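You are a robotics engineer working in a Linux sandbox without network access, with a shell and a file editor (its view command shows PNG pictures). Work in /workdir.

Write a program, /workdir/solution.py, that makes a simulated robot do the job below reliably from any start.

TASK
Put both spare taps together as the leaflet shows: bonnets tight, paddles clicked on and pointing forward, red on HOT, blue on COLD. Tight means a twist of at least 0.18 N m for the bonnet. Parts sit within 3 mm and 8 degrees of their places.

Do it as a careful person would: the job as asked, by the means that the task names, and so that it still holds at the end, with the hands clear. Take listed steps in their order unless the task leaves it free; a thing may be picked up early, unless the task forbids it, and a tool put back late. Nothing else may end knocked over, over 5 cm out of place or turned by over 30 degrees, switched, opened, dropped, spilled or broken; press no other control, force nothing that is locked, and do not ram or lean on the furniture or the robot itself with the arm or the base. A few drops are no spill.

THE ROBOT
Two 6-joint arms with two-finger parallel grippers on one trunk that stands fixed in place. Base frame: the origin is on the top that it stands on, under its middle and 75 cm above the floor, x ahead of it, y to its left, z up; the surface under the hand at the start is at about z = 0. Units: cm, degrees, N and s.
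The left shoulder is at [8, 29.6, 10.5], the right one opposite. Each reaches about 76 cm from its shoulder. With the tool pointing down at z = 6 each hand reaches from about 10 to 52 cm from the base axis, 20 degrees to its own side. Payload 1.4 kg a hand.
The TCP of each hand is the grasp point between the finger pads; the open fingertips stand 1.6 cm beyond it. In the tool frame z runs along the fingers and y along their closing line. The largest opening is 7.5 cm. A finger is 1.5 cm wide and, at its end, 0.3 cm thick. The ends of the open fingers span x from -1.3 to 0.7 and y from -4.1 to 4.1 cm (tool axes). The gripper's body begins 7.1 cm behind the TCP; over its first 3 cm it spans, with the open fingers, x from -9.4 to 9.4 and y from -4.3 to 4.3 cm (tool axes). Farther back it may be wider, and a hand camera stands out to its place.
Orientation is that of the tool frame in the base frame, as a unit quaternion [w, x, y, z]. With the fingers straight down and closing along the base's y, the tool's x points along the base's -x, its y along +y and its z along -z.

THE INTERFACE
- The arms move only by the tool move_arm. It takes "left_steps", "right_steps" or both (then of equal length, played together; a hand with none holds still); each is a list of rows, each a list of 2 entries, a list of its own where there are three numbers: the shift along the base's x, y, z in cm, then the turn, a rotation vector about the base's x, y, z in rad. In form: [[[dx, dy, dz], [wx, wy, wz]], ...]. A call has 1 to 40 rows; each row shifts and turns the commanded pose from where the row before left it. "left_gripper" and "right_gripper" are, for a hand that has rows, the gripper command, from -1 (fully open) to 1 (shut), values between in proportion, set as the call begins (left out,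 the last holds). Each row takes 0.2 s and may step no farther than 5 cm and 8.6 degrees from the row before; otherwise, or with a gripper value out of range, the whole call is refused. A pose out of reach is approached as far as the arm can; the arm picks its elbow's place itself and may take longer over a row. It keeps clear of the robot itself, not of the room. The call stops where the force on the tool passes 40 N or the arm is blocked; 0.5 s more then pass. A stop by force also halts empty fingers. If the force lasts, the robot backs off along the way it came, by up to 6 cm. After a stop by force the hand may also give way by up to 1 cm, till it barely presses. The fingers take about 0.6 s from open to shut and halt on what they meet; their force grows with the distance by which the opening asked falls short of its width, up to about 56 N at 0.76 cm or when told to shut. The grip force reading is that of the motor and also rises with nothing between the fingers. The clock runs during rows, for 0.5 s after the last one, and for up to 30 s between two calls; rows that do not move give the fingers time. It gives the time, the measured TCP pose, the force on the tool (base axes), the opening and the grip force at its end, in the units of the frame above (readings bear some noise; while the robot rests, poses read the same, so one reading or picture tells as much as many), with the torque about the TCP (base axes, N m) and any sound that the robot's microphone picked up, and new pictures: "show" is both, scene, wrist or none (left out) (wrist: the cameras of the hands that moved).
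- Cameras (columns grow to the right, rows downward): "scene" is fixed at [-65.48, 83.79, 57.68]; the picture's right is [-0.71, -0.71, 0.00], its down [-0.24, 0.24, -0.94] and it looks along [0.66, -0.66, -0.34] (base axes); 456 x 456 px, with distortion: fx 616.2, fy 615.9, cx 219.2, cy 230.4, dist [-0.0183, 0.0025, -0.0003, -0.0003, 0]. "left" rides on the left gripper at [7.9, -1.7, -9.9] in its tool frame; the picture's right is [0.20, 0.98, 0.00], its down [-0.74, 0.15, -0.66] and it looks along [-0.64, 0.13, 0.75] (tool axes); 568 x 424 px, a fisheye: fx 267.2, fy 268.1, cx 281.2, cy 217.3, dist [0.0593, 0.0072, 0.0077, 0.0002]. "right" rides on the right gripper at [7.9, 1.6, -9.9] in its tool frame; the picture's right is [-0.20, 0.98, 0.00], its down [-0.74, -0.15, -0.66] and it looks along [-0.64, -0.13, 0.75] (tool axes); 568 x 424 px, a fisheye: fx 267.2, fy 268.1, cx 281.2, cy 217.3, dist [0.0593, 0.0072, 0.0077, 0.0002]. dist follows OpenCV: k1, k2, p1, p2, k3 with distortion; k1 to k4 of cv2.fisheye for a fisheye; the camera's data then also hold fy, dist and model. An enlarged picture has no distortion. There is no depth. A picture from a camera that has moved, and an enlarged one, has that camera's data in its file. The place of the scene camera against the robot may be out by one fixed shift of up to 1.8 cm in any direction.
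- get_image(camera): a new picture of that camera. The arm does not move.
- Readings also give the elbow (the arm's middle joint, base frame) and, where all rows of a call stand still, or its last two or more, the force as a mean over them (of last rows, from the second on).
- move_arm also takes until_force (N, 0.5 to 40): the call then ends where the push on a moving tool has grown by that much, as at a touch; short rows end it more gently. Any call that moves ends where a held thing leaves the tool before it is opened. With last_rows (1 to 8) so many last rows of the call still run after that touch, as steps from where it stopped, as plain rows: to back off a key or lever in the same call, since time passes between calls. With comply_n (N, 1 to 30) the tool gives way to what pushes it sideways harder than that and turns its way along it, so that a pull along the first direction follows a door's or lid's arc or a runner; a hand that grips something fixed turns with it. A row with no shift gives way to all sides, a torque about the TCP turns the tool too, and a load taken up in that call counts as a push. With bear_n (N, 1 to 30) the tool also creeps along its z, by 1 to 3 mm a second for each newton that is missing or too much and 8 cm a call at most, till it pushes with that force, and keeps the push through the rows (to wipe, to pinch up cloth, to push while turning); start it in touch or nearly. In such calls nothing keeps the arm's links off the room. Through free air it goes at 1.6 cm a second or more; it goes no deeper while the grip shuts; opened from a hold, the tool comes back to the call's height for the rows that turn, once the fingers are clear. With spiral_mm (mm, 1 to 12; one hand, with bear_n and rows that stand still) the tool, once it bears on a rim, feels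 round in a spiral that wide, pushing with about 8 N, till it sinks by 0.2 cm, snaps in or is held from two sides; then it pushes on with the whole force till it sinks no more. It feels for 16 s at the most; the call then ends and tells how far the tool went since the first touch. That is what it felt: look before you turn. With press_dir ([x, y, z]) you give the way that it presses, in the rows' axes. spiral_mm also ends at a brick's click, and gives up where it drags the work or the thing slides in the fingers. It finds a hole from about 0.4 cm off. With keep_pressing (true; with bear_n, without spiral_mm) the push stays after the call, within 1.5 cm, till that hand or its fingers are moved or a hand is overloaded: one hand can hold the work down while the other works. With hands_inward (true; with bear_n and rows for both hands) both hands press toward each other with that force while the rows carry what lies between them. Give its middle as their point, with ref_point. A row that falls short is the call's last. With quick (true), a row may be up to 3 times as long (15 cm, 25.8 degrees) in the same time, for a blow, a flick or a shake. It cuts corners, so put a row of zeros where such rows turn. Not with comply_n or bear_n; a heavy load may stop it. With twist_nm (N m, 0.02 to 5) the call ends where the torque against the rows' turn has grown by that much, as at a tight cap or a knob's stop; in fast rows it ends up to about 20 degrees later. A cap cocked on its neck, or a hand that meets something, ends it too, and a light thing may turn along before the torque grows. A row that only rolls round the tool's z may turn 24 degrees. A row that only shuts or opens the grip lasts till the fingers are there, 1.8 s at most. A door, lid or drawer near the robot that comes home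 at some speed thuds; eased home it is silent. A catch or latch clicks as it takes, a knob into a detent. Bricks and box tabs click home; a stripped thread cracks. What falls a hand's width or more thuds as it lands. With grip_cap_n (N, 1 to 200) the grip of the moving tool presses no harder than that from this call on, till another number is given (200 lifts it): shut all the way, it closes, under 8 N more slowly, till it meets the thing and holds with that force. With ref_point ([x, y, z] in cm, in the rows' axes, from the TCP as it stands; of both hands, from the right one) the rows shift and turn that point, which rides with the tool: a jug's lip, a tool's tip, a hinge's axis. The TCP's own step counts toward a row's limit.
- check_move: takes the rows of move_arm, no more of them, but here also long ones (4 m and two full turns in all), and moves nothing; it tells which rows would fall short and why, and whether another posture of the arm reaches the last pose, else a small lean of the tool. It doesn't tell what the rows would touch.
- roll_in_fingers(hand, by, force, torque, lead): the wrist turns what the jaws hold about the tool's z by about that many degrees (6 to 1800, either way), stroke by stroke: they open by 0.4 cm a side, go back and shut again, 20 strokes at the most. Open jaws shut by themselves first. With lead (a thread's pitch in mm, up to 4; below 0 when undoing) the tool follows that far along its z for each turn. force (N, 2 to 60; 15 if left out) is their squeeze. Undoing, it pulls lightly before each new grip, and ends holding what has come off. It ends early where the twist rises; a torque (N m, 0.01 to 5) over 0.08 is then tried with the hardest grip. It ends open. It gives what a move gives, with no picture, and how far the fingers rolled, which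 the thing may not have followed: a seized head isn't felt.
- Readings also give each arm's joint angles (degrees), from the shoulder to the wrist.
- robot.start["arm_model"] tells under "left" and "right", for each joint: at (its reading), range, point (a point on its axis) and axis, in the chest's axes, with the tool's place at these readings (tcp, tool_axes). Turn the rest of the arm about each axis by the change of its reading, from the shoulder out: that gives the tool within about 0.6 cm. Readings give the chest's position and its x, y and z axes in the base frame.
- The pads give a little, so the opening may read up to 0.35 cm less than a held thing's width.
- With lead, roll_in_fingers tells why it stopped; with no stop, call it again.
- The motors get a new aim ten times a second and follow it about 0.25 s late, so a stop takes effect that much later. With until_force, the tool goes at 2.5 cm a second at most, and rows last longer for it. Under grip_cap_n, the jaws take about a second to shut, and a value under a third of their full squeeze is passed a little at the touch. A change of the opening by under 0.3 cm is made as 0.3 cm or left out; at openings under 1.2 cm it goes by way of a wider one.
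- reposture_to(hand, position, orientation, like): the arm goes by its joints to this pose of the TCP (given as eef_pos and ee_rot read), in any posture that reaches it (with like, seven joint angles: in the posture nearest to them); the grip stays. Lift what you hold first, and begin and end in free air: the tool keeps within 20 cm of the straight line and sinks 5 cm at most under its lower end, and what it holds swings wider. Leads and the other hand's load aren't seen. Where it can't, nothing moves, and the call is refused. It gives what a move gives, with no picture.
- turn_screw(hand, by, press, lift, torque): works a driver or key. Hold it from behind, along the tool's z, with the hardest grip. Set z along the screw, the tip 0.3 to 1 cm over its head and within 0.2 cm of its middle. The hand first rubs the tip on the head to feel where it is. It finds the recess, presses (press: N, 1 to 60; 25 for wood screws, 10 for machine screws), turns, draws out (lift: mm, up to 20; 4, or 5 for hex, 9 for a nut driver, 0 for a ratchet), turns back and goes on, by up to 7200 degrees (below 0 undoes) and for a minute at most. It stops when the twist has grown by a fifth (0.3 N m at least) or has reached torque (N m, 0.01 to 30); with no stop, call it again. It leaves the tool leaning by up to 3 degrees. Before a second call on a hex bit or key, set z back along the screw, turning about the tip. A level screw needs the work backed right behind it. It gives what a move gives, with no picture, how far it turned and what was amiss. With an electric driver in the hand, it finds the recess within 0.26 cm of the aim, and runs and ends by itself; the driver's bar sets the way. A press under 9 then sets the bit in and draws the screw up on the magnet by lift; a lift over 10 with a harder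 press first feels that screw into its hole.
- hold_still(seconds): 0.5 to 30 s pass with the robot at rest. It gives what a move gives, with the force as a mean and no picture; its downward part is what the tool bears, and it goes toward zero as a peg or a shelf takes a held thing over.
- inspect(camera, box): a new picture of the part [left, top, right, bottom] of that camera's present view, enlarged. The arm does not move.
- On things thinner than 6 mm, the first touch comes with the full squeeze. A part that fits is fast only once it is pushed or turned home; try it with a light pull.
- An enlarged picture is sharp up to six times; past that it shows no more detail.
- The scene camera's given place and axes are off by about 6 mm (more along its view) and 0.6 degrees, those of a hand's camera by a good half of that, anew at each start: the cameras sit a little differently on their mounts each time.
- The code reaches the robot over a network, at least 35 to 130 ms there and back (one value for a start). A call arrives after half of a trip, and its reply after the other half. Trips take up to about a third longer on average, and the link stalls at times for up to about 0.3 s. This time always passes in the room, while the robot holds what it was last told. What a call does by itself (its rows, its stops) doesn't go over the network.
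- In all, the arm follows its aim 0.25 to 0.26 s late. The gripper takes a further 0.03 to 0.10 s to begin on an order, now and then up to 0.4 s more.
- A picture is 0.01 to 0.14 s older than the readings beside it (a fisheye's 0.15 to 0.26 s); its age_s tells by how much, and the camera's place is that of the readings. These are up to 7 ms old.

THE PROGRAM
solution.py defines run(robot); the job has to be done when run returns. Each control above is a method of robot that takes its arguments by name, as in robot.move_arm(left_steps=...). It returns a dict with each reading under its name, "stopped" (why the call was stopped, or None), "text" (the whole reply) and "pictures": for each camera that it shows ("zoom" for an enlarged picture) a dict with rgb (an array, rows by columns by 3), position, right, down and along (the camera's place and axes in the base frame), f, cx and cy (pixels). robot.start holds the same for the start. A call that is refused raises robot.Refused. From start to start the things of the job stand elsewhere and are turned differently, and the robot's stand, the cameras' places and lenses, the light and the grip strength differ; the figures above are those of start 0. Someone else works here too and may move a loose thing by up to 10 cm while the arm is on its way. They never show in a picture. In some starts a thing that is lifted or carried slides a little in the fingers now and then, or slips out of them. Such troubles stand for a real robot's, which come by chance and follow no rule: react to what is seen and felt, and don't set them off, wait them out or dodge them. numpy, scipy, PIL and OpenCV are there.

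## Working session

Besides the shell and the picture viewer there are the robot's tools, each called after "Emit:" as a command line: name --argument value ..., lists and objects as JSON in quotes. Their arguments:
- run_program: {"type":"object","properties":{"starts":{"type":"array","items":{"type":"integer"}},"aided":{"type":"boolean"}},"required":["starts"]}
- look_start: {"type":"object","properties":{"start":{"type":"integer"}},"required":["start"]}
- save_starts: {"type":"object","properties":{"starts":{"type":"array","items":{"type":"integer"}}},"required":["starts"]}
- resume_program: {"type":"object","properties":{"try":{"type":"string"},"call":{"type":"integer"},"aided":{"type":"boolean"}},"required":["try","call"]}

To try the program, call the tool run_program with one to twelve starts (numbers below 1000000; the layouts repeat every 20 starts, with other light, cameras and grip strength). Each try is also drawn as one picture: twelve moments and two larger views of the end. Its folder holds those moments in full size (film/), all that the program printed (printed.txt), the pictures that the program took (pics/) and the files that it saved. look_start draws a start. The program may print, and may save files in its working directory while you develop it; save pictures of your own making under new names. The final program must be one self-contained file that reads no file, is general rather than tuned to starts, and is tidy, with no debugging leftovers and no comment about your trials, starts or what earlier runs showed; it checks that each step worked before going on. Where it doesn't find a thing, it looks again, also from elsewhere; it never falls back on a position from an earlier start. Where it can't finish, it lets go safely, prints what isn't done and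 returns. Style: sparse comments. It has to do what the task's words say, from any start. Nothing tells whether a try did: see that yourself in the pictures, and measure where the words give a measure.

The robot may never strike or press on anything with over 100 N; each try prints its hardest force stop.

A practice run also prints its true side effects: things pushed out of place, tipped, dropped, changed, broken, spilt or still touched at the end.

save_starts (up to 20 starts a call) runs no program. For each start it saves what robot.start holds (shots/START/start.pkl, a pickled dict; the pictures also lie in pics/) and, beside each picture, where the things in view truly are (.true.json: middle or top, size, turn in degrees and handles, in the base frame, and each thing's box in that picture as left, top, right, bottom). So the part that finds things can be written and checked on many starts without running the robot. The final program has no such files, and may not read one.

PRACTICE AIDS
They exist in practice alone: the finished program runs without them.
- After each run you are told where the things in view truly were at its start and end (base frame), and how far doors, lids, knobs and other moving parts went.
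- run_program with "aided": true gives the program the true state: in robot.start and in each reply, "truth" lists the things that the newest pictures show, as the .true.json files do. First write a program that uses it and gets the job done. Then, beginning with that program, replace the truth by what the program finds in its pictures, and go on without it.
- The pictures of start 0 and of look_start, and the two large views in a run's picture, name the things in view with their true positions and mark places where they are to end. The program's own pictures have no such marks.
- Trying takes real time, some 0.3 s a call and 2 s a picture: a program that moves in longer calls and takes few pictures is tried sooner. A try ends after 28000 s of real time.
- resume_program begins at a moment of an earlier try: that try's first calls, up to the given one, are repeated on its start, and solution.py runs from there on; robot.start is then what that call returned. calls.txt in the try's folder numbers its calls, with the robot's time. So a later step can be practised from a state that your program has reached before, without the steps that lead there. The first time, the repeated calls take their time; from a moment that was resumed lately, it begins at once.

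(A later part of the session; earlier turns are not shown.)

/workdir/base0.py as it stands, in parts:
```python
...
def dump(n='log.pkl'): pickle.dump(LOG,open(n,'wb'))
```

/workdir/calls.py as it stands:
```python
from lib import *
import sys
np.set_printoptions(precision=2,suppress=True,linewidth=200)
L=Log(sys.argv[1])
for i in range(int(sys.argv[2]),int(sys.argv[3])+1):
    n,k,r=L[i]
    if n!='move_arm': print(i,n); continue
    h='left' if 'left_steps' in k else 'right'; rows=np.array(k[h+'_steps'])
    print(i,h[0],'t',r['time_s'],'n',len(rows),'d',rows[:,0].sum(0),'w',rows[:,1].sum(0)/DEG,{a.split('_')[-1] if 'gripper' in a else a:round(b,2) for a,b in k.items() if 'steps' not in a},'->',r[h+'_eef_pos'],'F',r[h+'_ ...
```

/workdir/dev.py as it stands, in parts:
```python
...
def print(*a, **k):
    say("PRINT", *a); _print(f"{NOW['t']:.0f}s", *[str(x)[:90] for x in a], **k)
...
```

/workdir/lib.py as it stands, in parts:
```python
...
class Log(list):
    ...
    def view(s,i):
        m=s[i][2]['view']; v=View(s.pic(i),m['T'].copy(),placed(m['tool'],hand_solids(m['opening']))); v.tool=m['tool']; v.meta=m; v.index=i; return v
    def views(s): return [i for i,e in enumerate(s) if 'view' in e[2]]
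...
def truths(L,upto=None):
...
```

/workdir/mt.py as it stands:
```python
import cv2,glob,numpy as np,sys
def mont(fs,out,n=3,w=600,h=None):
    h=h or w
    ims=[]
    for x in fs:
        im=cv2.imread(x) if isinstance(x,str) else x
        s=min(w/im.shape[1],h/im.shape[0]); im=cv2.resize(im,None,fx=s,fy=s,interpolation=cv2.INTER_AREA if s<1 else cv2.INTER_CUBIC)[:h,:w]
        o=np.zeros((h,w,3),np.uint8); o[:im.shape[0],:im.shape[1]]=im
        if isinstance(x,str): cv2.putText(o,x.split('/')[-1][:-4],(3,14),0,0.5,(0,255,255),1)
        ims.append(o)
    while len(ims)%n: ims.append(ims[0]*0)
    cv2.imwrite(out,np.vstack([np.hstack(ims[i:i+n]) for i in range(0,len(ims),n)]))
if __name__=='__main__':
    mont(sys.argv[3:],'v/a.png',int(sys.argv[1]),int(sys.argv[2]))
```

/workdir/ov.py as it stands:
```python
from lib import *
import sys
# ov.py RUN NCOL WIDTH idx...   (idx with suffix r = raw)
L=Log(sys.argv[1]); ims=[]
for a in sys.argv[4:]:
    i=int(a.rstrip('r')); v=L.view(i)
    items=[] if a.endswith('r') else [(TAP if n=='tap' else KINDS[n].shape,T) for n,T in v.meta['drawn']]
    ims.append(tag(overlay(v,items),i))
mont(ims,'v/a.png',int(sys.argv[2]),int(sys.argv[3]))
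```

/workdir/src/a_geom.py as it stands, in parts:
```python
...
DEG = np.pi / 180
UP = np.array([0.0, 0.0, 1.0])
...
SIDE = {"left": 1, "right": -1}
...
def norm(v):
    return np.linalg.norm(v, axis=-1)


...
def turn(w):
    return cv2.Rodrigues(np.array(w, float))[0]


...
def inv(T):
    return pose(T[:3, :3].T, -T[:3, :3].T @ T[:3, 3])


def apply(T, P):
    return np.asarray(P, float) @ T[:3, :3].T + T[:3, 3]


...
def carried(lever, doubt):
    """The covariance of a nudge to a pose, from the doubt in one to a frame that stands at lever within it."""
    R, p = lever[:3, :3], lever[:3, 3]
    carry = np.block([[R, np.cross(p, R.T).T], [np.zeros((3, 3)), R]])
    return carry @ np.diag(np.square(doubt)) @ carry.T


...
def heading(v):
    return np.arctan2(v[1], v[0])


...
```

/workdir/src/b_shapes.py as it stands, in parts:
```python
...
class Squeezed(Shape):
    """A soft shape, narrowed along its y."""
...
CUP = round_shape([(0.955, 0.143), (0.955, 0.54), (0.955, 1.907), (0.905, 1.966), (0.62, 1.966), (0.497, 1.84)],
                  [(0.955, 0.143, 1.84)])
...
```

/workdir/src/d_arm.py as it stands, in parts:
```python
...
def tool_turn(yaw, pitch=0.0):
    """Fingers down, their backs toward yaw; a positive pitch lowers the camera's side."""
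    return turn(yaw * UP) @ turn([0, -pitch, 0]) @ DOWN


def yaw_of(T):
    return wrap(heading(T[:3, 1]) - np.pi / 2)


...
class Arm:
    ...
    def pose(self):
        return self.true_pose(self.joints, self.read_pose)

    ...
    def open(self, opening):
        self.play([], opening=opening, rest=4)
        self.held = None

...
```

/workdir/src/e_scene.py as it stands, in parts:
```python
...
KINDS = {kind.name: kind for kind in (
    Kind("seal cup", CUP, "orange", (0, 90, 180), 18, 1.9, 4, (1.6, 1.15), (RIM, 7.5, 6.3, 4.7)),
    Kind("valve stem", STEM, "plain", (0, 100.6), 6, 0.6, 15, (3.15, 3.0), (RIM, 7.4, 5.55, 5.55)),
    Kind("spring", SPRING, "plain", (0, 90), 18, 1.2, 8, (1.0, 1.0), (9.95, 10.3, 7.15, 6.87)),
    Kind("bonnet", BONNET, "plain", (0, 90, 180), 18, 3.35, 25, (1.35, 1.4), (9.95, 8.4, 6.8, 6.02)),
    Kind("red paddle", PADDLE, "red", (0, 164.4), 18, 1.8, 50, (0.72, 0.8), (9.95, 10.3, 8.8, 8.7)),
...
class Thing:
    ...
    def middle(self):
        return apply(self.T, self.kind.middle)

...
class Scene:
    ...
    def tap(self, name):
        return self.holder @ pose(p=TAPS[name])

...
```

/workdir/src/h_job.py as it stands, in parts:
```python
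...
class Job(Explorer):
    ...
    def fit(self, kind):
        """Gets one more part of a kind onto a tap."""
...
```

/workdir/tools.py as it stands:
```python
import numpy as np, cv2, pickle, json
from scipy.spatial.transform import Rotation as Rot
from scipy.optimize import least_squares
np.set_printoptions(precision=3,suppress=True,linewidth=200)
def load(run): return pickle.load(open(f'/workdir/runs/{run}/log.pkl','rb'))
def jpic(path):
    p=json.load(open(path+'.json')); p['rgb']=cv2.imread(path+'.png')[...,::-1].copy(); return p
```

```bash
cd /workdir; cat > t33.py <<'E'
from lib import *
import sys
np.set_printoptions(precision=1,suppress=True,linewidth=200)
rows=[]
def free(v,k,T,op=None,blocks=()):
    K=KINDS[k]; shape=Squeezed(CUP,(op+.05)/1.9) if K.shape is CUP and op else K.shape
    pivot=pose(tool_turn(yaw_of(v.tool)),apply(T,K.middle))
    T2,info=fit([v],shape,T,carried(inv(T)@pivot,[.5,.3,.5,.5*DEG,.7*DEG,(1 if K.round else 5)*DEG]),(6,4,3,3,3),blocks)
    return T2
for run in sys.argv[1:]:
  L=Log(run); TR=truths(L); hy=TR['tap holder'][0]['centre']; pre=[]; cur=None
  for i in L.views():
    m=L[i][2]['view']; d=dict(m['drawn'])
    if not m['held']:
        cur=None
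        if len(m['drawn'])==1 and m['drawn'][0][0]!='tap' and m['drawn'][0][1][2,3]<3: pre=(pre+[i])[-2:]
        continue
    k=m['held'][0]; K=KINDS[k]
    if k not in d: continue
    if cur is None:
        cur=dict(run=run,i=i,k=k,done=False,first=i,pre=list(pre)); 
    if 'tap' in d and not cur['done']:
        t=L[i][2].get('truth') or []
        if isinstance(t,dict): t=sum((v['things'] if isinstance(v,dict) else v for v in t.values()),[])
        T=d[k]; mid=apply(T,K.middle); tap=d['tap']
        c=min((x for x in t if x['name']==k),key=lambda x:norm(np.array(x['centre'])-mid),default=None)
        if c is None or (mid[2]-K.middle[2]>K.aim+.5 and K.round): continue
        cur['done']=True
        ax=np.array([hy[0]-.215,hy[1]+5*np.sign(tap[1,3]-m['state']['place'][1]),0])
        true=apply(inv(m['tool']),np.array(c['centre'])-ax+tap[:3,3])
        out={'used':apply(inv(m['tool']),mid)}
        v=L.view(i); out['tapfree']=apply(inv(v.tool),apply(free(v,k,T,m['opening']),K.middle))
        v=L.view(cur['first']); T0=dict(v.meta['drawn'])[k]; G=v.tool
        out['anch']=apply(inv(G),apply(T0,K.middle)); out['plan']=apply(v.meta['held'][1],K.middle)
        out['heldfree']=apply(inv(G),apply(free(v,k,T0,v.meta['opening']),K.middle))
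        v=L.view(cur['pre'][-1]); n,T0=v.meta['drawn'][0]
        if n!=k or cur['first']-v.index>6: continue
        out['pre']=apply(inv(G),apply(T0,K.middle)); out['prefree']=apply(inv(G),apply(free(v,k,T0),K.middle))
        rows.append((run,i,k,true,out))
pickle.dump(rows,open('v/t33.pkl','wb'))
for k in ['cup','stem','spring','bonnet','paddle']:
    R=[r for r in rows if k in r[2]]; print(k,len(R))
    for key in ['pre','prefree','plan','anch','heldfree','tapfree','used']:
        e=np.array([r[4][key]-r[3] for r in R])*10; print(f'  {key:9s}','med',np.median(e,0),'sd',e.std(0),'x',e[:14,0])
E
timeout 570 python3 t33.py 019_start20{0,1,2,4,6} 019_start21{2,4,8}
```

```text
cup 28
  pre       med [-0.2  0.1  0. ] sd [0.4 0.6 0.5] x [-0.2  0.1  0.  -0.6  0.5  0.7 -0.7 -0.4 -0.7 -0.   0.3 -1.1  0.8 -0.1]
  prefree   med [-0.2  0.1  0. ] sd [0.4 0.6 0.5] x [-0.2  0.1 -0.  -0.6  0.5  0.7 -0.7 -0.4 -0.7 -0.   0.2 -1.1  0.8 -0.1]
  plan      med [-0.4  0.1  0.7] sd [0.6 0.3 0.8] x [-0.6 -0.8 -0.1 -0.6  0.2  0.3 -1.1 -0.3 -0.8  0.1  0.3 -0.9  0.5 -0.4]
  anch      med [-1.  -0.2  0.6] sd [0.6 0.3 0.8] x [-0.9 -1.4 -1.  -1.1 -1.9 -0.6 -1.3 -0.8 -1.  -0.8 -1.  -1.6  0.2 -1.1]
  heldfree  med [-0.7 -0.1  0. ] sd [0.3 0.3 0.6] x [-1.  -1.1 -0.4 -1.1 -0.8 -0.6 -0.7 -0.1 -0.3 -0.6  0.1 -0.5  0.3 -1. ]
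  tapfree   med [-0.5 -0.1 -0.1] sd [0.3 0.3 0.5] x [-0.8 -0.8 -0.2 -0.9 -0.7 -0.4 -0.7 -0.3 -0.3 -0.4  0.1 -0.5  0.4 -1. ]
  used      med [-1.  -0.2  0.6] sd [0.6 0.3 0.7] x [-0.9 -1.4 -1.  -1.1 -1.9 -0.6 -1.3 -0.8 -1.  -0.8 -1.  -1.4  0.2 -1.1]
stem 14
  pre       med [-0.1  0.3 -1.4] sd [0.7 0.8 1.3] x [-0.1 -0.2 -0.3 -0.2  0.   0.1  0.1  1.1  0.5 -0.4  0.8 -0.4 -0.6 -1.8]
  prefree   med [-0.1  0.4 -0.8] sd [0.6 0.8 0.7] x [-0.2 -0.3 -0.4 -0.2 -0.1  0.1 -0.1  0.9  0.4 -0.3  0.6  0.6 -0.7 -1.8]
  plan      med [-0.2  0.1 -0.5] sd [0.7 0.3 1.2] x [-0.2 -0.6 -0.7 -1.1 -0.2  0.   0.1  0.3  0.5 -0.5  0.9 -1.3 -0.3 -1.4]
  anch      med [-0.5 -0.  -0.6] sd [0.7 0.2 1.2] x [-0.7 -0.3 -0.2  0.  -0.7 -0.4 -0.6 -0.1 -0.7 -1.  -0.4 -2.1 -0.9  0.9]
  heldfree  med [-0.1 -0.  -1.5] sd [0.3 0.3 0.5] x [-0.7 -0.2 -0.1  0.1 -0.2  0.2 -0.   0.6 -0.3 -0.4  0.1 -0.1 -0.3  0. ]
  tapfree   med [-0.3  0.1 -1.1] sd [0.4 0.3 0.6] x [-0.2 -0.1 -0.8  0.2 -0.4 -0.5 -0.2  0.7 -0.4 -0.8 -0.5 -0.2 -0.8  0.1]
  used      med [-0.5  0.  -0.2] sd [0.7 0.2 1.2] x [-0.7 -0.3 -0.3  0.  -0.8 -0.5 -0.6 -0.1 -0.7 -1.1 -0.5 -2.1 -1.   0.9]
spring 14
  pre       med [-0.1  0.4  1.1] sd [0.7 0.8 0.7] x [-0.3  0.3  0.3 -0.7 -0.6 -1.2  1.   1.  -0.4  0.7 -1.1  0.1  0.5 -0.9]
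  prefree   med [-0.7  0.3  2.1] sd [1.  0.9 1.3] x [-0.6 -1.5 -0.2 -0.7 -2.  -1.7  1.2  0.9 -1.5  0.8 -1.4 -0.8  0.2 -1.6]
  plan      med [-0.3  0.2  2.1] sd [0.7 0.3 1.2] x [-0.2  0.3  0.3 -0.4 -1.5 -1.6  0.4  0.4 -0.9  0.1 -0.9 -0.  -0.4 -1.6]
  anch      med [-1.1  0.2  2.3] sd [0.9 0.3 1.2] x [-0.9 -1.4 -0.5 -2.4  0.7 -0.9 -0.3  0.1 -1.9 -2.4 -2.1 -0.7 -1.2 -1.5]
  heldfree  med [-1.5  0.1  2.1] sd [0.9 0.5 1.4] x [-1.8 -1.6 -1.1 -2.4  1.  -1.4 -1.3 -0.3 -2.2 -2.6 -1.7 -0.2 -1.  -2. ]
  tapfree   med [-1.6  0.2  2. ] sd [1.  0.5 1.5] x [-1.5 -0.9 -2.  -3.1  0.3 -1.8  0.7 -0.8 -1.6 -1.6 -1.8  0.  -1.6 -2.3]
  used      med [-1.1  0.2  2.3] sd [0.9 0.3 1.1] x [-0.9 -1.4 -0.5 -2.4  0.4 -0.9 -0.3  0.1 -1.9 -2.4 -2.1 -0.7 -1.2 -1.5]
bonnet 14
  pre       med [0.  0.  0.3] sd [0.4 0.9 0.5] x [ 0.1 -0.3  0.2  0.3  0.1  0.6  0.7 -0.   0.5 -0.5 -0.1 -0.2 -0.1 -0.9]
  prefree   med [-0.   0.   0.4] sd [0.4 0.9 0.5] x [ 0.1 -0.3  0.2  0.3  0.   0.3  0.6 -0.1  0.4 -0.5 -0.1 -0.3 -0.1 -0.9]
  plan      med [0.1 0.2 0.9] sd [0.7 0.3 0.9] x [ 0.1  0.2  1.7  0.9  0.1  0.8  0.6 -0.2  0.9 -0.3 -0.5 -0.1 -0.  -1. ]
  anch      med [-0.9  0.2  0.9] sd [0.5 0.3 0.8] x [-0.1 -0.4 -1.  -0.9 -0.9 -1.6 -1.1 -1.  -1.2 -1.  -0.4 -0.7 -0.1  0.5]
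  heldfree  med [-0.4  0.2  0.3] sd [0.3 0.3 0.4] x [-0.   0.3  0.  -0.4 -0.6 -0.7  0.  -0.9 -0.3 -0.7 -0.4 -0.5 -0.  -0.5]
  tapfree   med [-0.3  0.2  0.3] sd [0.3 0.3 0.4] x [ 0.1  0.2  0.  -0.3 -0.6 -0.6 -0.1 -0.9 -0.2 -0.5 -0.3 -0.4 -0.  -0.5]
  used      med [-0.9  0.2  0.9] sd [0.5 0.3 0.8] x [-0.1 -0.4 -1.  -0.9 -0.9 -1.6 -1.1 -1.  -1.2 -1.  -0.4 -0.7 -0.1  0.5]
paddle 11
  pre       med [-0.8  0.1  1.7] sd [1.1 0.9 0.8] x [-0.  -2.5  0.3 -1.4  0.1 -0.1 -1.2 -2.3 -1.2 -0.8  1.6]
  prefree   med [-0.9  0.1  1.7] sd [1.1 0.9 0.9] x [-0.  -2.5  0.3 -1.4  0.1 -0.1 -1.2 -2.3 -1.1 -0.9  1.6]
  plan      med [-0.5  0.2  1.9] sd [0.8 0.6 1.1] x [-0.1 -2.6 -0.5 -0.3 -0.4  0.1 -1.1 -1.9 -0.9 -0.6  0.3]
  anch      med [-1.3  0.   2. ] sd [0.7 0.6 1.1] x [-1.1 -2.4 -1.1 -1.  -1.8 -0.7 -1.9 -1.9 -1.5 -1.3  0.5]
  heldfree  med [-1.2 -0.   1.3] sd [0.7 0.6 1. ] x [-1.  -0.7 -1.2 -0.5 -1.5 -0.5 -2.1 -1.9 -1.2 -1.3  0.6]
  tapfree   med [-1.   0.   0.9] sd [0.7 0.5 0.7] x [-0.9 -1.5 -0.3 -0.6 -1.9 -0.4 -1.  -1.2 -1.3 -1.2  0.8]
  used      med [-1.3  0.   2. ] sd [0.7 0.5 0.8] x [-1.1 -2.4 -1.1 -1.  -1.9 -0.7 -1.9 -1.8 -1.5 -1.3  0.5]
```

```bash
cd /workdir; cat > t34.py <<'E'
from lib import *
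import sys
np.set_printoptions(precision=1,suppress=True,linewidth=200)
rows=[]
for run in sys.argv[1:]:
  L=Log(run); prev=None
  for i in L.views():
    m=L[i][2]['view']; d=dict(m['drawn'])
    if not(m['held'] and 'tap' in d): prev=None; continue
    k=m['held'][0]
    if prev and i-prev[0]==2 and L[i-1][0]=='move_arm':
        j,pm,pd=prev; st=L[i-1][1][m['arm']+'_steps']
        cmd=np.sum([r[0] for r in st],0); cw=np.sum([r[1] for r in st],0)
        read=m['read'][:3,3]-pm['read'][:3,3]
        model=m['tool'][:3,3]-pm['tool'][:3,3]
        true=model-(d['tap']-pd['tap'])[:3,3]
        sw=heading(m['tool'][:3,3]-np.array([6,30*SIDE[m['arm']],0])); R=turn(sw*UP)
        if norm(cmd)<.4: rows.append(np.r_[cmd@R*10,read@R*10,true@R*10,len(st),cw@R/DEG,(m['q']-pm['q'])/DEG])
    prev=(i,m,d)
r=np.array(rows); print(len(r))
for x in r[:45]: print('cmd',x[:3],'read',x[3:6],'true',x[6:9],int(x[9]),'w',x[10:13],'dq',x[13:])
print('read-cmd',(r[:,3:6]-r[:,:3]).mean(0),(r[:,3:6]-r[:,:3]).std(0),'true-read',(r[:,6:9]-r[:,3:6]).mean(0),(r[:,6:9]-r[:,3:6]).std(0),'true-cmd',(r[:,6:9]-r[:,:3]).mean(0),(r[:,6:9]-r[:,:3]).std(0),'cmd',r[:,:3].std(0))
E
timeout 570 python3 t34.py 019_start20{0,1,2,4,6} 019_start21{2,4,8}
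```

```text
111
cmd [0.4 1.3 0.4] read [0.3 1.7 0. ] true [ 0.2  1.2 -0.1] 2 w [ 0.1  0.1 -0. ] dq [0.2 0.  0.  0.  0.  0.3]
cmd [-1.5  0.9 -1.4] read [-2.1  1.3 -1.7] true [-2.1  0.2 -1.9] 2 w [-0.1  0.4 -0.1] dq [0.3 0.  0.3 0.2 0.  0.1]
cmd [0.6 0.6 0.6] read [-0.   1.3  0. ] true [-0.1  1.2  0.1] 2 w [-0.2 -0.2 -0.2] dq [ 0.2  0.  -0.1  0.   0.1  0.4]
cmd [ 0.7 -0.6  0.5] read [ 1.  -1.   0.3] true [ 1.  -0.9  0.2] 2 w [-0.4 -0.2 -0. ] dq [ 0.2  0.1 -0.2  0.   0.7  0. ]
cmd [1.5 0.3 0.5] read [0.7 0.2 0.4] true [0.8 0.2 0.7] 2 w [0.1 0.  0.2] dq [ 0.   0.1 -0.1  0.  -0.2  0. ]
cmd [-0.6  0.1 -0.8] read [-0.2 -0.5 -0.4] true [-0.4  0.  -0.3] 2 w [-0.   0.1 -0.1] dq [-0.1  0.   0.1  0.   0.   0. ]
cmd [0.5 0.3 1.9] read [0.7 0.4 1.5] true [0.8 1.  1.6] 2 w [ 0.2 -0.3 -0.4] dq [-0.1 -0.3 -0.1 -0.2 -0.3  0.2]
cmd [-0.3 -0.7  0.2] read [-0.1 -0.1 -0.1] true [ 0.1 -0.  -0. ] 2 w [-0.2  0.4 -0.1] dq [0.  0.  0.  0.1 0.1 0. ]
cmd [-0.4 -0.7  0.2] read [ 0.3 -0.5  1.5] true [ 0.5 -0.7  1.5] 2 w [-0.2  0.2 -0.2] dq [-0.1  0.3 -0.7  0.7 -0.1  0. ]
cmd [-0.5  0.5  0.2] read [-0.1 -0.7  0.1] true [-0.1 -1.  -0. ] 2 w [ 0.4 -0.1  0.2] dq [-0.2 -0.1  0.  -0.1 -0.2 -0.1]
cmd [-0.4  1.5  0.2] read [-0.4  0.8  0.3] true [-0.4 -0.1  0.1] 2 w [0.1 0.  0.3] dq [ 0.1 -0.1  0.1  0.   0.   0.1]
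cmd [0.  1.6 0.1] read [-0.6  1.6 -0.8] true [-0.8  0.6 -0.7] 2 w [0.2 0.1 0.2] dq [ 0.3 -0.1  0.4 -0.1 -0.1  0.1]
cmd [-0.2  1.3  0.2] read [-0.4  0.3  0.2] true [-0.3  0.4 -0. ] 2 w [0.  0.2 0.2] dq [ 0.1 -0.1  0.1  0.  -0.2 -0.6]
cmd [0.1 0.9 0.2] read [1.7 1.5 1.4] true [1.7 1.9 1.5] 2 w [-0.   0.2 -0.5] dq [ 0.2  0.2 -0.6  0.3  0.   0.5]
cmd [-1.5 -1.  -1.3] read [-2.7 -0.8 -1.6] true [-2.5 -0.  -1.8] 2 w [-0.   0.3 -0.3] dq [-0.1 -0.1  0.5  0.   0.   0. ]
cmd [ 0.  -1.3  0.2] read [ 0.9 -1.2  0.9] true [ 1.3 -0.4  1.2] 2 w [-0.   0.  -0.1] dq [-0.1  0.2 -0.6  0.4  0.  -0.1]
cmd [-1.2 -0.9 -1.1] read [-2.  -0.7 -1.2] true [-2.6 -0.9 -1.5] 2 w [-0.   0.  -0.1] dq [-0.2 -0.3  0.7 -0.3  0.1  0.2]
cmd [ 1.3 -0.   0.4] read [0.  0.3 0.1] true [ 0.  -0.4  0. ] 2 w [ 0.2 -0.2  0.3] dq [0.1 0.  0.  0.1 0.1 0. ]
cmd [ 0.6  1.7 -0. ] read [ 0.3  1.8 -0.2] true [ 0.3  1.5 -0. ] 2 w [ 0.  -0.1  0.2] dq [0.2 0.1 0.  0.  0.  0. ]
cmd [ 0.6 -0.  -0.8] read [ 1.   0.5 -1.9] true [ 0.9 -0.1 -1.8] 2 w [ 0.1 -0.1  0.1] dq [ 0.1  0.1  0.3 -0.5  0.   0. ]
cmd [ 0.9 -0.1  0.3] read [ 1.3 -0.2 -0.3] true [ 1.5 -0.1 -0.2] 2 w [ 0.1 -0.2  0. ] dq [ 0.1 -0.1  0.1 -0.5  0.   0. ]
cmd [ 0.4 -0.5 -0.5] read [ 0.  -0.3 -0.1] true [ 0.1 -0.2 -0.2] 2 w [ 0.1 -0.2  0. ] dq [ 0.1  0.   0.  -0.1  0.   0. ]
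cmd [-0.9  1.   0.1] read [0.6 1.2 1.1] true [0.4 0.9 1.2] 2 w [-0.1  0.3 -0.4] dq [-0.2  0.6 -0.9  0.8 -0.1 -0.5]
cmd [-1.3  0.  -1.1] read [-2.1  0.2 -1.8] true [-2.4  0.5 -1.8] 2 w [-0.1 -0.1 -0.2] dq [ 0.  -0.3  0.8 -0.3  0.  -0.3]
cmd [ 1.1 -0.5  0.8] read [ 0.6 -0.1  0.5] true [0.7 0.1 0.4] 2 w [-0.1 -0.4  0.2] dq [ 0.1 -0.2  0.2 -0.4  0.   0.1]
cmd [ 0.4 -0.9  0.3] read [ 0.8 -0.2 -0.5] true [ 0.9 -0.2 -0.7] 2 w [-0.1 -0.1 -0. ] dq [ 0.  -0.2  0.4 -0.6  0.   0. ]
cmd [-0.5 -0.8  1. ] read [ 0.7 -0.5  1.8] true [ 0.7 -0.1  2. ] 2 w [-0.1  0.2 -0. ] dq [-0.1  0.  -0.4  0.3  0.   0. ]
cmd [-1.2 -0.7 -1. ] read [-1.  -0.6 -0.7] true [-0.7 -0.2 -0.8] 2 w [-0.2  0.4 -0. ] dq [0.  0.  0.1 0.  0.1 0. ]
cmd [ 0.7 -0.6  1.2] read [ 2.  -0.1  0.2] true [ 2.6 -0.4  0.1] 2 w [-0.1  1.1 -0.3] dq [ 0.   1.3 -1.5  1.2  0.   0. ]
cmd [-1.8 -0.2  1. ] read [-0.7  0.4  0.5] true [-0.4  0.3  0.3] 2 w [-0.1  0.1 -0.3] dq [ 0.  -0.1 -0.1  0.1  0.1  0.3]
cmd [-1.4 -0.5  0.7] read [-2.3 -1.   1.2] true [-2.3 -1.1  1.3] 2 w [0.  0.1 0.2] dq [-0.2 -0.2  0.2  0.4 -0.1 -0.1]
cmd [0.6 0.7 2.3] read [1.8 0.6 2.9] true [1.8 0.7 3. ] 2 w [ 0.  -0.3 -0. ] dq [-0.1  0.1 -0.7  0.2  0.  -0.1]
cmd [-1.2 -0.  -0.7] read [-0.7  0.1 -0.7] true [-0.6  0.1 -0.7] 2 w [0.  0.3 0. ] dq [ 0.  -0.1  0.2  0.   0.   0. ]
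cmd [-0.   1.1  0.5] read [-0.   1.1  0.1] true [ 0.3  0.5 -0.4] 2 w [-0.   0.  -0.1] dq [ 0.2  0.1 -0.1  0.   0.   0.5]
cmd [-0.3  0.6  0.9] read [ 1.2 -0.1  1.1] true [1.2 0.2 1.1] 2 w [0.1 0.1 0.2] dq [-0.1  0.4 -0.7  0.5 -0.1  0. ]
cmd [-1.5  0.4 -0.2] read [-2.1  1.4 -1.3] true [-2.3  0.7 -1.4] 2 w [ 0.  -0.2  0.2] dq [ 0.3 -0.2  0.6 -0.1  0.  -0.1]
cmd [-1.9  1.   1. ] read [-1.6  0.7  0. ] true [-1.5  0.3 -0.1] 2 w [0.1 0.1 0. ] dq [ 0.  -0.3  0.4  0.   0.1  0. ]
cmd [-0.5  0.7  1.1] read [-0.3  0.6  1.2] true [-0.3  0.1  1.3] 2 w [-0.1 -0.  -0. ] dq [-0.1 -0.2  0.   0.   0.   0. ]
cmd [ 0.9  0.8 -0.9] read [ 0.7  1.  -1. ] true [ 0.6  0.8 -0.9] 2 w [ 0.2 -0.1  0. ] dq [ 0.1  0.2  0.  -0.2  0.   0. ]
cmd [-1.2 -0.2 -1. ] read [-1.3 -0.6 -1.6] true [-1.5  0.1 -1.9] 2 w [-0.1  0.2 -0. ] dq [ 0.   0.   0.5 -0.1  0.   0. ]
cmd [ 0.9  0.1 -1.4] read [ 1.3 -0.1 -3.2] true [ 1.7 -0.1 -3.1] 2 w [0.4 0.6 0.1] dq [-0.1  1.  -0.4  0.2 -0.1  0. ]
cmd [-0.8  0.3  1.8] read [ 0.  -0.1  1.3] true [ 0.1 -0.4  0.6] 2 w [ 0.3 -0.3  0.1] dq [ 0.  -0.1 -0.1  0.1 -0.2 -0.4]
cmd [-0.9  0.8  1.1] read [-0.1  0.1  0.9] true [-0.1 -0.   0.9] 2 w [ 0.1 -0.2 -0.1] dq [ 0.  -0.2  0.   0.   0.   0. ]
cmd [-2.1  0.4 -0.8] read [-2.2  0.3 -1.1] true [-2.  -0.  -1.3] 2 w [-0.   0.3 -0. ] dq [ 0.1 -0.3  0.4  0.1  0.   0.1]
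cmd [-0.7 -0.4  1.9] read [-0.5 -0.   2.2] true [-0.5 -0.2  2.1] 2 w [-0.  -0.   0.1] dq [ 0.  -0.5  0.1  0.1  0.1  0. ]
read-cmd [ 0.2 -0.  -0. ] [0.7 0.5 0.6] true-read [ 0.1 -0.  -0. ] [0.2 0.5 0.2] true-cmd [ 0.3 -0.  -0.1] [0.8 0.6 0.7] cmd [0.9 0.8 0.8]
```

```bash
cd /workdir; grep -v "  board\|  map" runs/019_start200/trace.txt | cut -c1-200 | sed -n 34,100p
```

```text
[79 c79 121s]   relocate 79 None None
[79 c79 121s] PRINT the seal cup is not where it was; trying again
[79 c79 121s]  recover
[80 c80 124s]  search seal cup
[81 c81 124s]  choose right cost 1.2 G [ 22.97 -22.83   3.19] yaw 8 pitch -0  seal cup [ 22.97 -22.83   1.5 ] lean 0 yaw 0 sc 0.84
[85 c85 127s]   sight 85 seal cup 0.85
[86 c86 127s]   relocate 86 seal cup [ 23.01 -22.83   1.49] lean 0 yaw -0 sc 0.86 [ 0.17  0.02 -0.27]
[87 c87 127s]  choose right cost 1.0 G [ 23.01 -22.83   3.18] yaw 8 pitch -0  seal cup [ 23.01 -22.83   1.49] lean 0 yaw -0 sc 0.85
[89 c89 130s]   relocate 89 seal cup [ 23.01 -22.82   1.49] lean 0 yaw -0 sc 0.85 [0.08 0.07 0.05]
[90 c90 132s]   lower left -0.08 z 3.10 F [-0.4, 0.1, 0.4]
[91 c91 135s]   close 1.67 3.30 F [1.1, -0.7, -0.4]
[92 c92 135s]   held 92 True 0.80 open 1.67 mid [-0.06 -0.02  1.6 ] moved [-0.58 -0.25 -0.12] [-0.13 -0.29 -0.09]
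[93 c93 137s]  insert right cost 1.5 G [28.1  -3.42  8.95] yaw 65 pitch -0 COLD
[97 c97 141s]   held 97 True 0.65 open 1.67 mid [-0.06 -0.02  1.6 ] moved [ 0. -0. -0.] [-0. -0.  0.]
[97 c97 141s]   tap 97 COLD moved [0.21 0.48 0.3 ] part [-0.37 -1.56 89.01] lean [-0.2   0.18]
[99 c99 144s]   held 99 True 0.63 open 1.67 mid [-0.06 -0.02  1.6 ] moved [ 0.  0. -0.] [ 0. -0. -0.]
[99 c99 144s]   tap 99 COLD moved [-0.45  0.35 -0.27] part [ 0.24  0.01 76.01] lean [-0.17 -0.06]
[100 c100 146s]   stop/heard: stopped in row 2 (right hand): the force on the tool changed by as muc None
[100 c100 146s]   lower left 0.20 z 9.02 F [-1.4, -0.5, 0.1]
[101 c101 146s]   held 101 False 0.32 open 1.67 mid [-0.06 -0.02  1.6 ] moved [0. 0. 0.] [0. 0. 0.]
[104 c104 150s]   tap 104 COLD moved [ 0.18  0.24 -0.04] part None lean None
[104 c104 150s]   on_tap 104 None
[104 c104 150s] PRINT the seal cup is not on the COLD tap; trying again
[104 c104 150s]  recover
[105 c105 153s]  search seal cup
[108 c108 155s]   tap 108 COLD moved [0.07 0.33 0.26] part None lean None
[108 c108 155s]   on_tap 108 None
[113 c113 167s]   sight 113 spring 0.55; bonnet 0.84
[114 c114 167s]   sight 114 blue paddle 0.64; spring 0.44; bonnet 0.84
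[120 c120 179s]   sight 120 red paddle 0.84; bonnet 0.83
[121 c121 179s]   sight 121 valve stem 0.83; spring 0.46
[124 c124 184s]   sight 124 bonnet 0.86
[130 c130 198s]   sight 130 bonnet 0.88
[133 c133 201s]   sight 133 seal cup 0.68; spring 0.47
[133 c133 201s]  choose left cost 9.6 G [23.71  6.67  3.32] yaw -0 pitch 46  seal cup [24.63  6.67  2.47] lean 90 yaw 180 sc 0.68
[136 c136 218s]   sight 136 spring 0.30; spring 0.30; spring 0.27; spring 0.27
[137 c137 218s]   relocate 137 None None
[137 c137 218s] PRINT the seal cup is not where it was; trying again
[137 c137 218s]  recover
[138 c138 222s]  search seal cup
[141 c141 226s]   sight 141 red paddle 0.73; spring 0.59; bonnet 0.85
[142 c142 226s]   sight 142 spring 0.50
[145 c145 233s]   sight 145 bonnet 0.86
[150 c150 243s]   sight 150 spring 0.43; bonnet 0.87
[151 c151 247s] PRINT the right arm fell short; trying again
[151 c151 247s]  recover
[151 c151 247s]  search seal cup
[157 c157 262s]   sight 157 seal cup 0.65
[157 c157 262s]  choose left cost 9.1 G [23.67  6.56  3.33] yaw 0 pitch 46  seal cup [24.59  6.56  2.53] lean 90 yaw -180 sc 0.65
[160 c160 282s]   sight 160 spring 0.31; spring 0.31; spring 0.27
[161 c161 282s]   relocate 161 None None
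[161 c161 282s] PRINT the seal cup is not where it was; trying again
[161 c161 282s]  recover
[162 c162 286s]  search seal cup
[165 c165 292s]   sight 165 valve stem 0.62; spring 0.51
[166 c166 292s]   sight 166 bonnet 0.88; blue paddle 0.73
[169 c169 297s]   sight 169 bonnet 0.84; spring 0.40
[172 c172 301s]   sight 172 blue paddle 0.80; bonnet 0.90
[176 c176 307s]   sight 176 red paddle 0.82; valve stem 0.68; bonnet 0.84
[181 c181 317s]   sight 181 
[182 c182 317s]   sight 182 seal cup 0.58; spring 0.34; bonnet 0.79
[182 c182 317s]  choose right cost 12.3 G [24.14  6.2   3.25] yaw 138 pitch -0  seal cup [24.14  6.2   1.56] lean 0 yaw -0 sc 0.58
[187 c187 339s]   sight 187 
[188 c188 339s]   relocate 188 None None
[188 c188 339s] PRINT the seal cup is not where it was; trying again
[188 c188 339s]  recover
[189 c189 341s]  search seal cup
```

```bash
cd /workdir; rm -f v/a.png; python3 ov.py 019_start200 4 440 99 101r 104r 108r 133 136r 79r 182; python3 - <<'E'
from lib import *
L=Log('019_start200')
for i in (99,101,104,108):
    print(i,[(t['centre'],t['tilt'],t['yaw']) for t in L[i][2]['truth'] if t['name']=='seal cup'])
E
python3 calls.py 019_start200 151 151 400
```

```text
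99 [([28.2, 7.0, 5.7], 0, 88.0), ([28.2, -3.1, 8.8], 0, -163.0)]
101 [([28.2, 7.0, 5.7], 0, 88.0), ([28.3, -3.0, 7.6], 11, -165.0)]
104 [([28.2, 7.0, 5.7], 0, 88.0), ([28.3, -2.8, 7.4], 21, -164.0)]
108 [([28.2, 7.0, 5.7], 0, 88.0), ([28.3, -2.8, 7.4], 21, -164.0)]
151 r t 247.2 n 11 d [-13.59   3.77  -0.02] w [ 0.01  0.01 30.86] {'gripper': -1.0} -> [9.82, -2.18, 14.88] F [5.2, 1.3, 3.2] M [-0.01, 0.62, -0.12] o 7.41 0.0  
```

View /workdir/v/a.png

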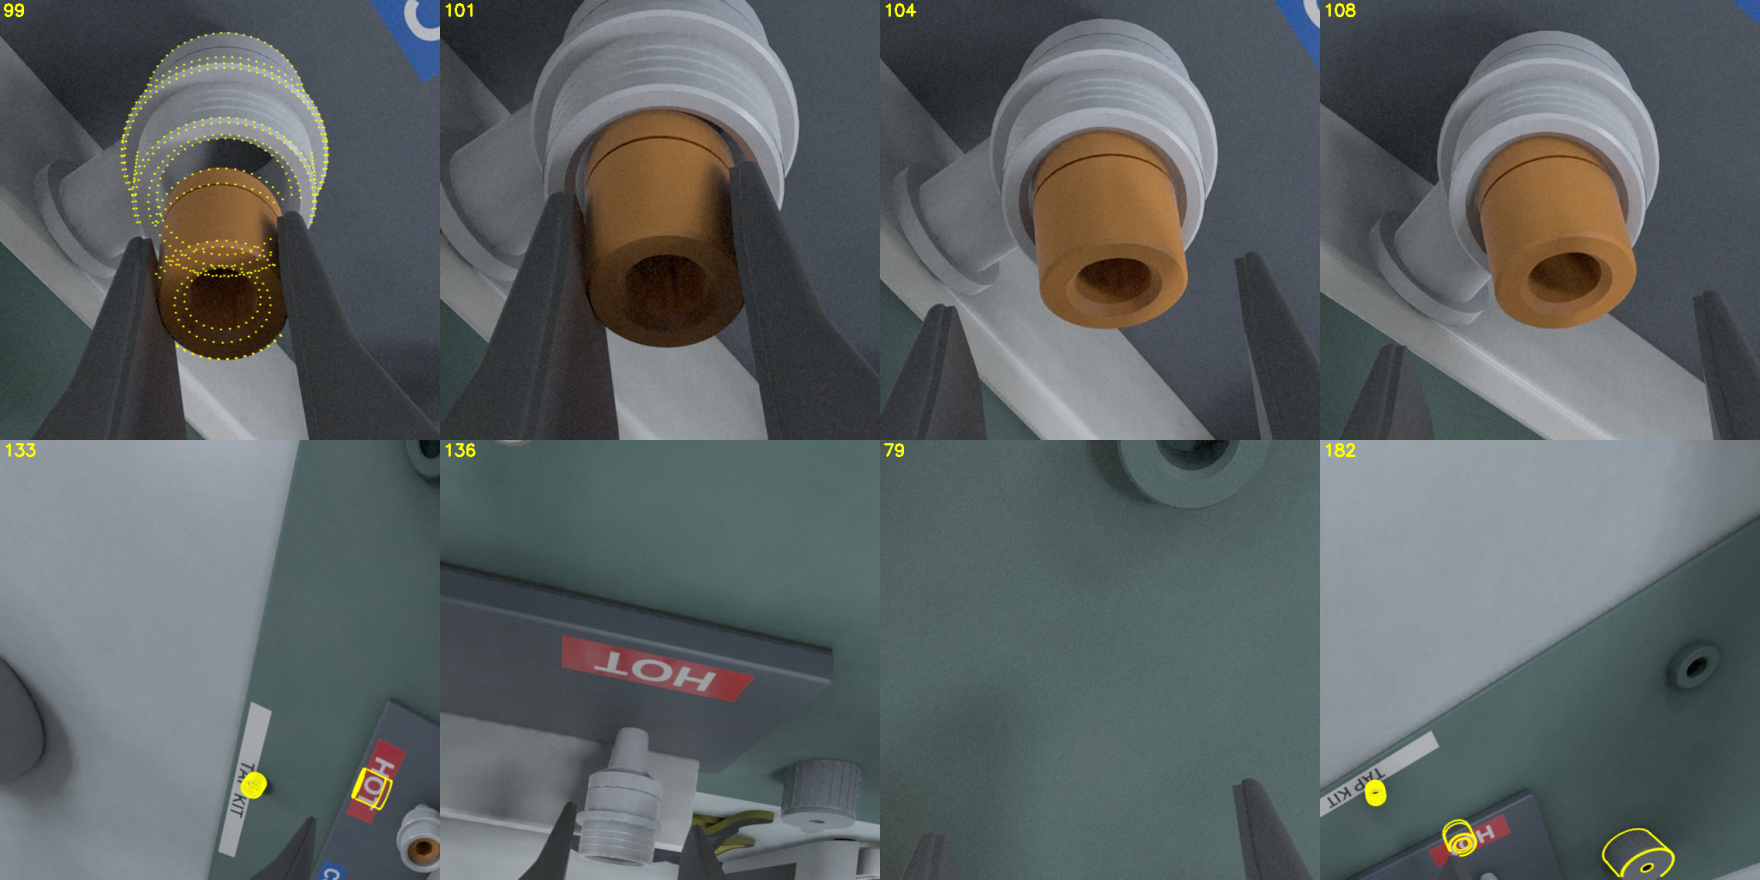

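```bash
cd /workdir; grep -v "  board\|  map" runs/019_start202/trace.txt | cut -c1-190 | awk '/insist fit \[.spring/{n++} n>=1' | sed -n 1,75p | grep -v "choose\|sight\|relocate"; echo; grep -n -B12 -A10 "not tight" runs/019_start206/trace.txt | cut -c1-170
```

```text
[224 c224 271s] ==== insist fit ['spring']
[238 c238 290s]   lower left -0.07 z 2.51 F [0.6, -0.1, 0.3]
[239 c239 293s]   close 1.17 8.20 F [0.5, 0.0, -0.3]
[240 c240 293s]   held 240 True 0.42 open 1.17 mid [-0.14 -0.01  1.36] moved [-0.81 -0.14 -0.  ] [0.05 0.01 0.08]
[241 c241 295s]  insert right cost 1.8 G [ 28.2  -13.2    9.23] yaw 36 pitch 0 COLD
[244 c244 300s]   held 244 True 0.52 open 1.17 mid [-0.14 -0.01  1.36] moved [ 0. -0.  0.] [-0.  0.  0.]
[244 c244 300s]   tap 244 COLD moved [0.17 0.25 0.43] part [ -1.02  -1.32 121.86] lean [-0.61 -0.24]
[246 c246 302s]   held 246 True 0.48 open 1.17 mid [-0.14 -0.01  1.36] moved [-0.  0.  0.] [-0. -0. -0.]
[246 c246 302s]   tap 246 COLD moved [-0.69  0.33  0.07] part [  0.67  -0.84 102.51] lean [-0.03 -0.04]
[248 c248 305s]   held 248 True 0.47 open 1.17 mid [-0.14 -0.01  1.36] moved [-0. -0.  0.] [ 0. -0. -0.]
[248 c248 305s]   tap 248 COLD moved [-0.64  0.33  0.58] part [  0.66  -0.28 102.08] lean [-0.16  0.03]
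[250 c250 307s]   held 250 True 0.48 open 1.17 mid [-0.14 -0.01  1.36] moved [ 0. -0.  0.] [ 0.  0. -0.]
[250 c250 307s]   tap 250 COLD moved [ 0.2  -0.24  0.53] part [  1.36   0.52 103.19] lean [0.17 0.14]
[252 c252 309s]   held 252 True 0.50 open 1.17 mid [-0.14 -0.01  1.36] moved [-0.  0. -0.] [-0. -0.  0.]
[252 c252 309s]   tap 252 COLD moved [-0.28  0.66  0.58] part [ -0.94  -0.38 101.82] lean [0.35 0.31]
[254 c254 313s]   lower left 0.00 z 9.09 F [0.3, -0.2, 0.4]
[255 c255 313s]   held 255 True 0.39 open 1.17 mid [-0.14 -0.01  1.36] moved [0. 0. 0.] [ 0. -0. -0.]
[258 c258 317s]   tap 258 COLD moved [-1.39  1.33  0.57] part None lean None
[258 c258 317s]   on_tap 258 (array([-0.02, -0.01,  6.96]), 0.47, 'lean', 0, 'yaw', 0.0)
[258 c258 317s] ==== insist fit ['spring']
[280 c280 331s]   lower left 0.05 z 2.64 F [-0.2, -0.2, 0.9]
[281 c281 335s]   close 1.13 10.10 F [-0.8, 0.6, 0.0]
[282 c282 335s]   held 282 True 0.57 open 1.13 mid [-0.09  0.02  1.55] moved [-1.97  0.18  0.51] [-0.02  0.01 -0.16]
[283 c283 336s]  insert left cost 3.3 G [28.2  -2.74  9.34] yaw -57 pitch 15 HOT
[287 c287 341s]   held 287 True 0.62 open 1.13 mid [-0.09  0.02  1.55] moved [-0. -0. -0.] [ 0. -0.  0.]
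[287 c287 341s]   tap 287 HOT moved [0.44 0.47 0.09] part [  0.8    1.83 118.99] lean [-0.6   0.29]
[291 c291 345s]   held 291 True 0.65 open 1.13 mid [-0.09  0.02  1.55] moved [-0.  0. -0.] [ 0.  0. -0.]
[291 c291 345s]   tap 291 HOT moved [0.53 0.55 0.58] part [  0.25  -2.2  101.99] lean [0.08 0.13]
[293 c293 347s]   held 293 True 0.62 open 1.13 mid [-0.09  0.02  1.55] moved [-0.  0. -0.] [-0.  0. -0.]
[293 c293 347s]   tap 293 HOT moved [0.27 0.33 0.7 ] part [ -0.29  -0.75 101.88] lean [-0.02 -0.07]
[295 c295 349s]   held 295 True 0.62 open 1.13 mid [-0.09  0.02  1.55] moved [-0.  0. -0.] [ 0. -0. -0.]
[295 c295 349s]   tap 295 HOT moved [0.4  0.25 0.63] part [ -0.38  -0.5  103.16] lean [-0.07  0.1 ]
[296 c296 352s]   stop/heard: stopped in row 2 (left hand): the force on the tool changed by as much None
[297 c297 353s]   stop/heard: stopped in row 1 (left hand): the force on the tool changed by as much None
[297 c297 353s]   lower left 2.70 z 11.91 F [-1.2, 1.8, -0.9]
[298 c298 353s]   held 298 True 0.53 open 1.13 mid [-0.09  0.02  1.55] moved [-0. -0.  0.] [0. 0. 0.]
[298 c298 353s] PRINT the spring did not go onto the HOT tap; trying again
[298 c298 353s]  recover
[300 c300 356s]  insert left cost 3.9 G [28.11 -2.82  9.34] yaw -42 pitch 15 HOT
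[303 c303 358s]   held 303 True 0.57 open 1.13 mid [-0.09  0.02  1.55] moved [-0.  0. -0.] [0. 0. 0.]
[303 c303 358s]   tap 303 HOT moved [0.31 0.47 0.23] part [ -2.16   1.74 117.33] lean [ 0.72 -0.41]
[305 c305 361s]   held 305 True 0.57 open 1.13 mid [-0.09  0.02  1.55] moved [-0.  0.  0.] [-0. -0.  0.]
[305 c305 361s]   tap 305 HOT moved [-0.09  0.1   0.49] part [ -1.65   0.98 102.35] lean [ 0.03 -0.03]
[306 c306 363s]   stop/heard: stopped in row 2 (left hand): the force on the tool changed by as much None
[307 c307 364s]   stop/heard: stopped in row 1 (left hand): the force on the tool changed by as much None
[307 c307 364s]   lower left 2.69 z 11.89 F [-0.6, 1.0, -0.8]
[308 c308 364s]   held 308 True 0.51 open 1.13 mid [-0.09  0.02  1.55] moved [-0. -0. -0.] [ 0. -0.  0.]
[308 c308 364s] PRINT the spring did not go onto the HOT tap; trying again
[308 c308 364s]  recover
[310 c310 368s]  insert left cost 3.6 G [28.2  -2.74  9.34] yaw -57 pitch 15 HOT
[313 c313 370s]   held 313 True 0.64 open 1.13 mid [-0.09  0.02  1.55] moved [-0. -0. -0.] [ 0.  0. -0.]
[313 c313 370s]   tap 313 HOT moved [0.48 0.45 0.16] part [ -0.4   -0.98 118.36] lean [-0.3  -0.56]
[317 c317 375s]   held 317 True 0.63 open 1.13 mid [-0.09  0.02  1.55] moved [-0.  0. -0.] [ 0. -0.  0.]
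[317 c317 375s]   tap 317 HOT moved [0.74 0.59 0.34] part [  0.86  -1.74 103.04] lean [-0.03  0.18]
[318 c318 378s]   lower left 0.18 z 9.36 F [1.4, 0.2, 0.6]
[319 c319 378s]   held 319 True 0.44 open 1.13 mid [-0.09  0.02  1.55] moved [-0.  0. -0.] [0. 0. 0.]
[322 c322 382s]   tap 322 HOT moved [0.52 1.14 0.42] part None lean None
[322 c322 382s]   on_tap 322 None
[322 c322 382s] PRINT the spring is not on the HOT tap; trying again
[322 c322 382s]  recover
[322 c322 382s]  search spring
[326 c326 394s]   tap 326 HOT moved [0.01 0.16 0.28] part None lean None
[326 c326 394s]   on_tap 326 (array([-0.01,  0.  ,  7.22]), 0.27, 'lean', 0, 'yaw', -0.0)
[326 c326 394s] ==== insist fit ['bonnet']

313-[418 c418 651s]   close 3.31 21.60 F [-0.1, -0.2, 0.9]
314-[422 c422 668s]   bonnet 422 HOT moved [ 0.86 -0.86  0.05] height 6.56
315-[425 c425 673s]   close 3.28 21.90 F [-1.1, -0.4, 0.5]
316-[429 c429 690s]   bonnet 429 HOT moved [-0.77  0.68 -0.05] height 6.39
317-[431 c431 694s]   close 3.31 22.50 F [0.9, 1.0, 1.6]
318-[435 c435 711s]   bonnet 435 HOT moved [ 0.01 -0.02 -0.01] height 6.27
319-[436 c436 714s]   close 3.31 22.60 F [-0.3, -0.7, 0.5]
320-[440 c440 731s]   bonnet 440 HOT moved [-2.29  1.66  0.13] height 5.91
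321-[443 c443 736s]   close 3.28 22.30 F [1.1, 2.5, 1.7]
322-[444 c444 740s]   stop/heard: stopped in row 17 (right hand): the torque grew by the amount asked; t None
323-[447 c447 744s]   bonnet 447 HOT moved [ 1.63 -1.17  0.07] height 6.06
324-[449 c449 748s]   close 3.31 39.10 F [0.3, 1.4, 1.8]
325:[453 c453 762s] PRINT the HOT bonnet is not tight yet; trying again
326-[453 c453 762s]  recover
327-[455 c455 769s]   board 455 right True 0.85 198 moved mm/deg [-0.2  -0.57  0.91] [-0.11  0.02 -0.1 ]
328-[456 c456 769s]   bonnet 456 HOT moved [ 0.01 -0.15 -0.05] height 6.00
329-[457 c457 772s]   lower left 0.34 z 8.94 F [-0.1, 0.0, 1.0]
330-[458 c458 772s]   bonnet 458 HOT moved [ 1.16 -0.52 -0.  ] height 5.96
331-[461 c461 777s]   close 3.28 21.60 F [0.3, 0.4, 0.4]
332-[462 c462 778s]   stop/heard: stopped in row 2 (right hand): the torque grew by the amount asked; th None
333-[465 c465 783s]   bonnet 465 HOT moved [-1.07  0.41 -0.06] height 5.92
334-[468 c468 788s]   close 3.24 40.00 F [-1.6, 0.2, 0.7]
335-[469 c469 790s]   stop/heard: stopped in row 3 (right hand): the torque grew by the amount asked; th None
```

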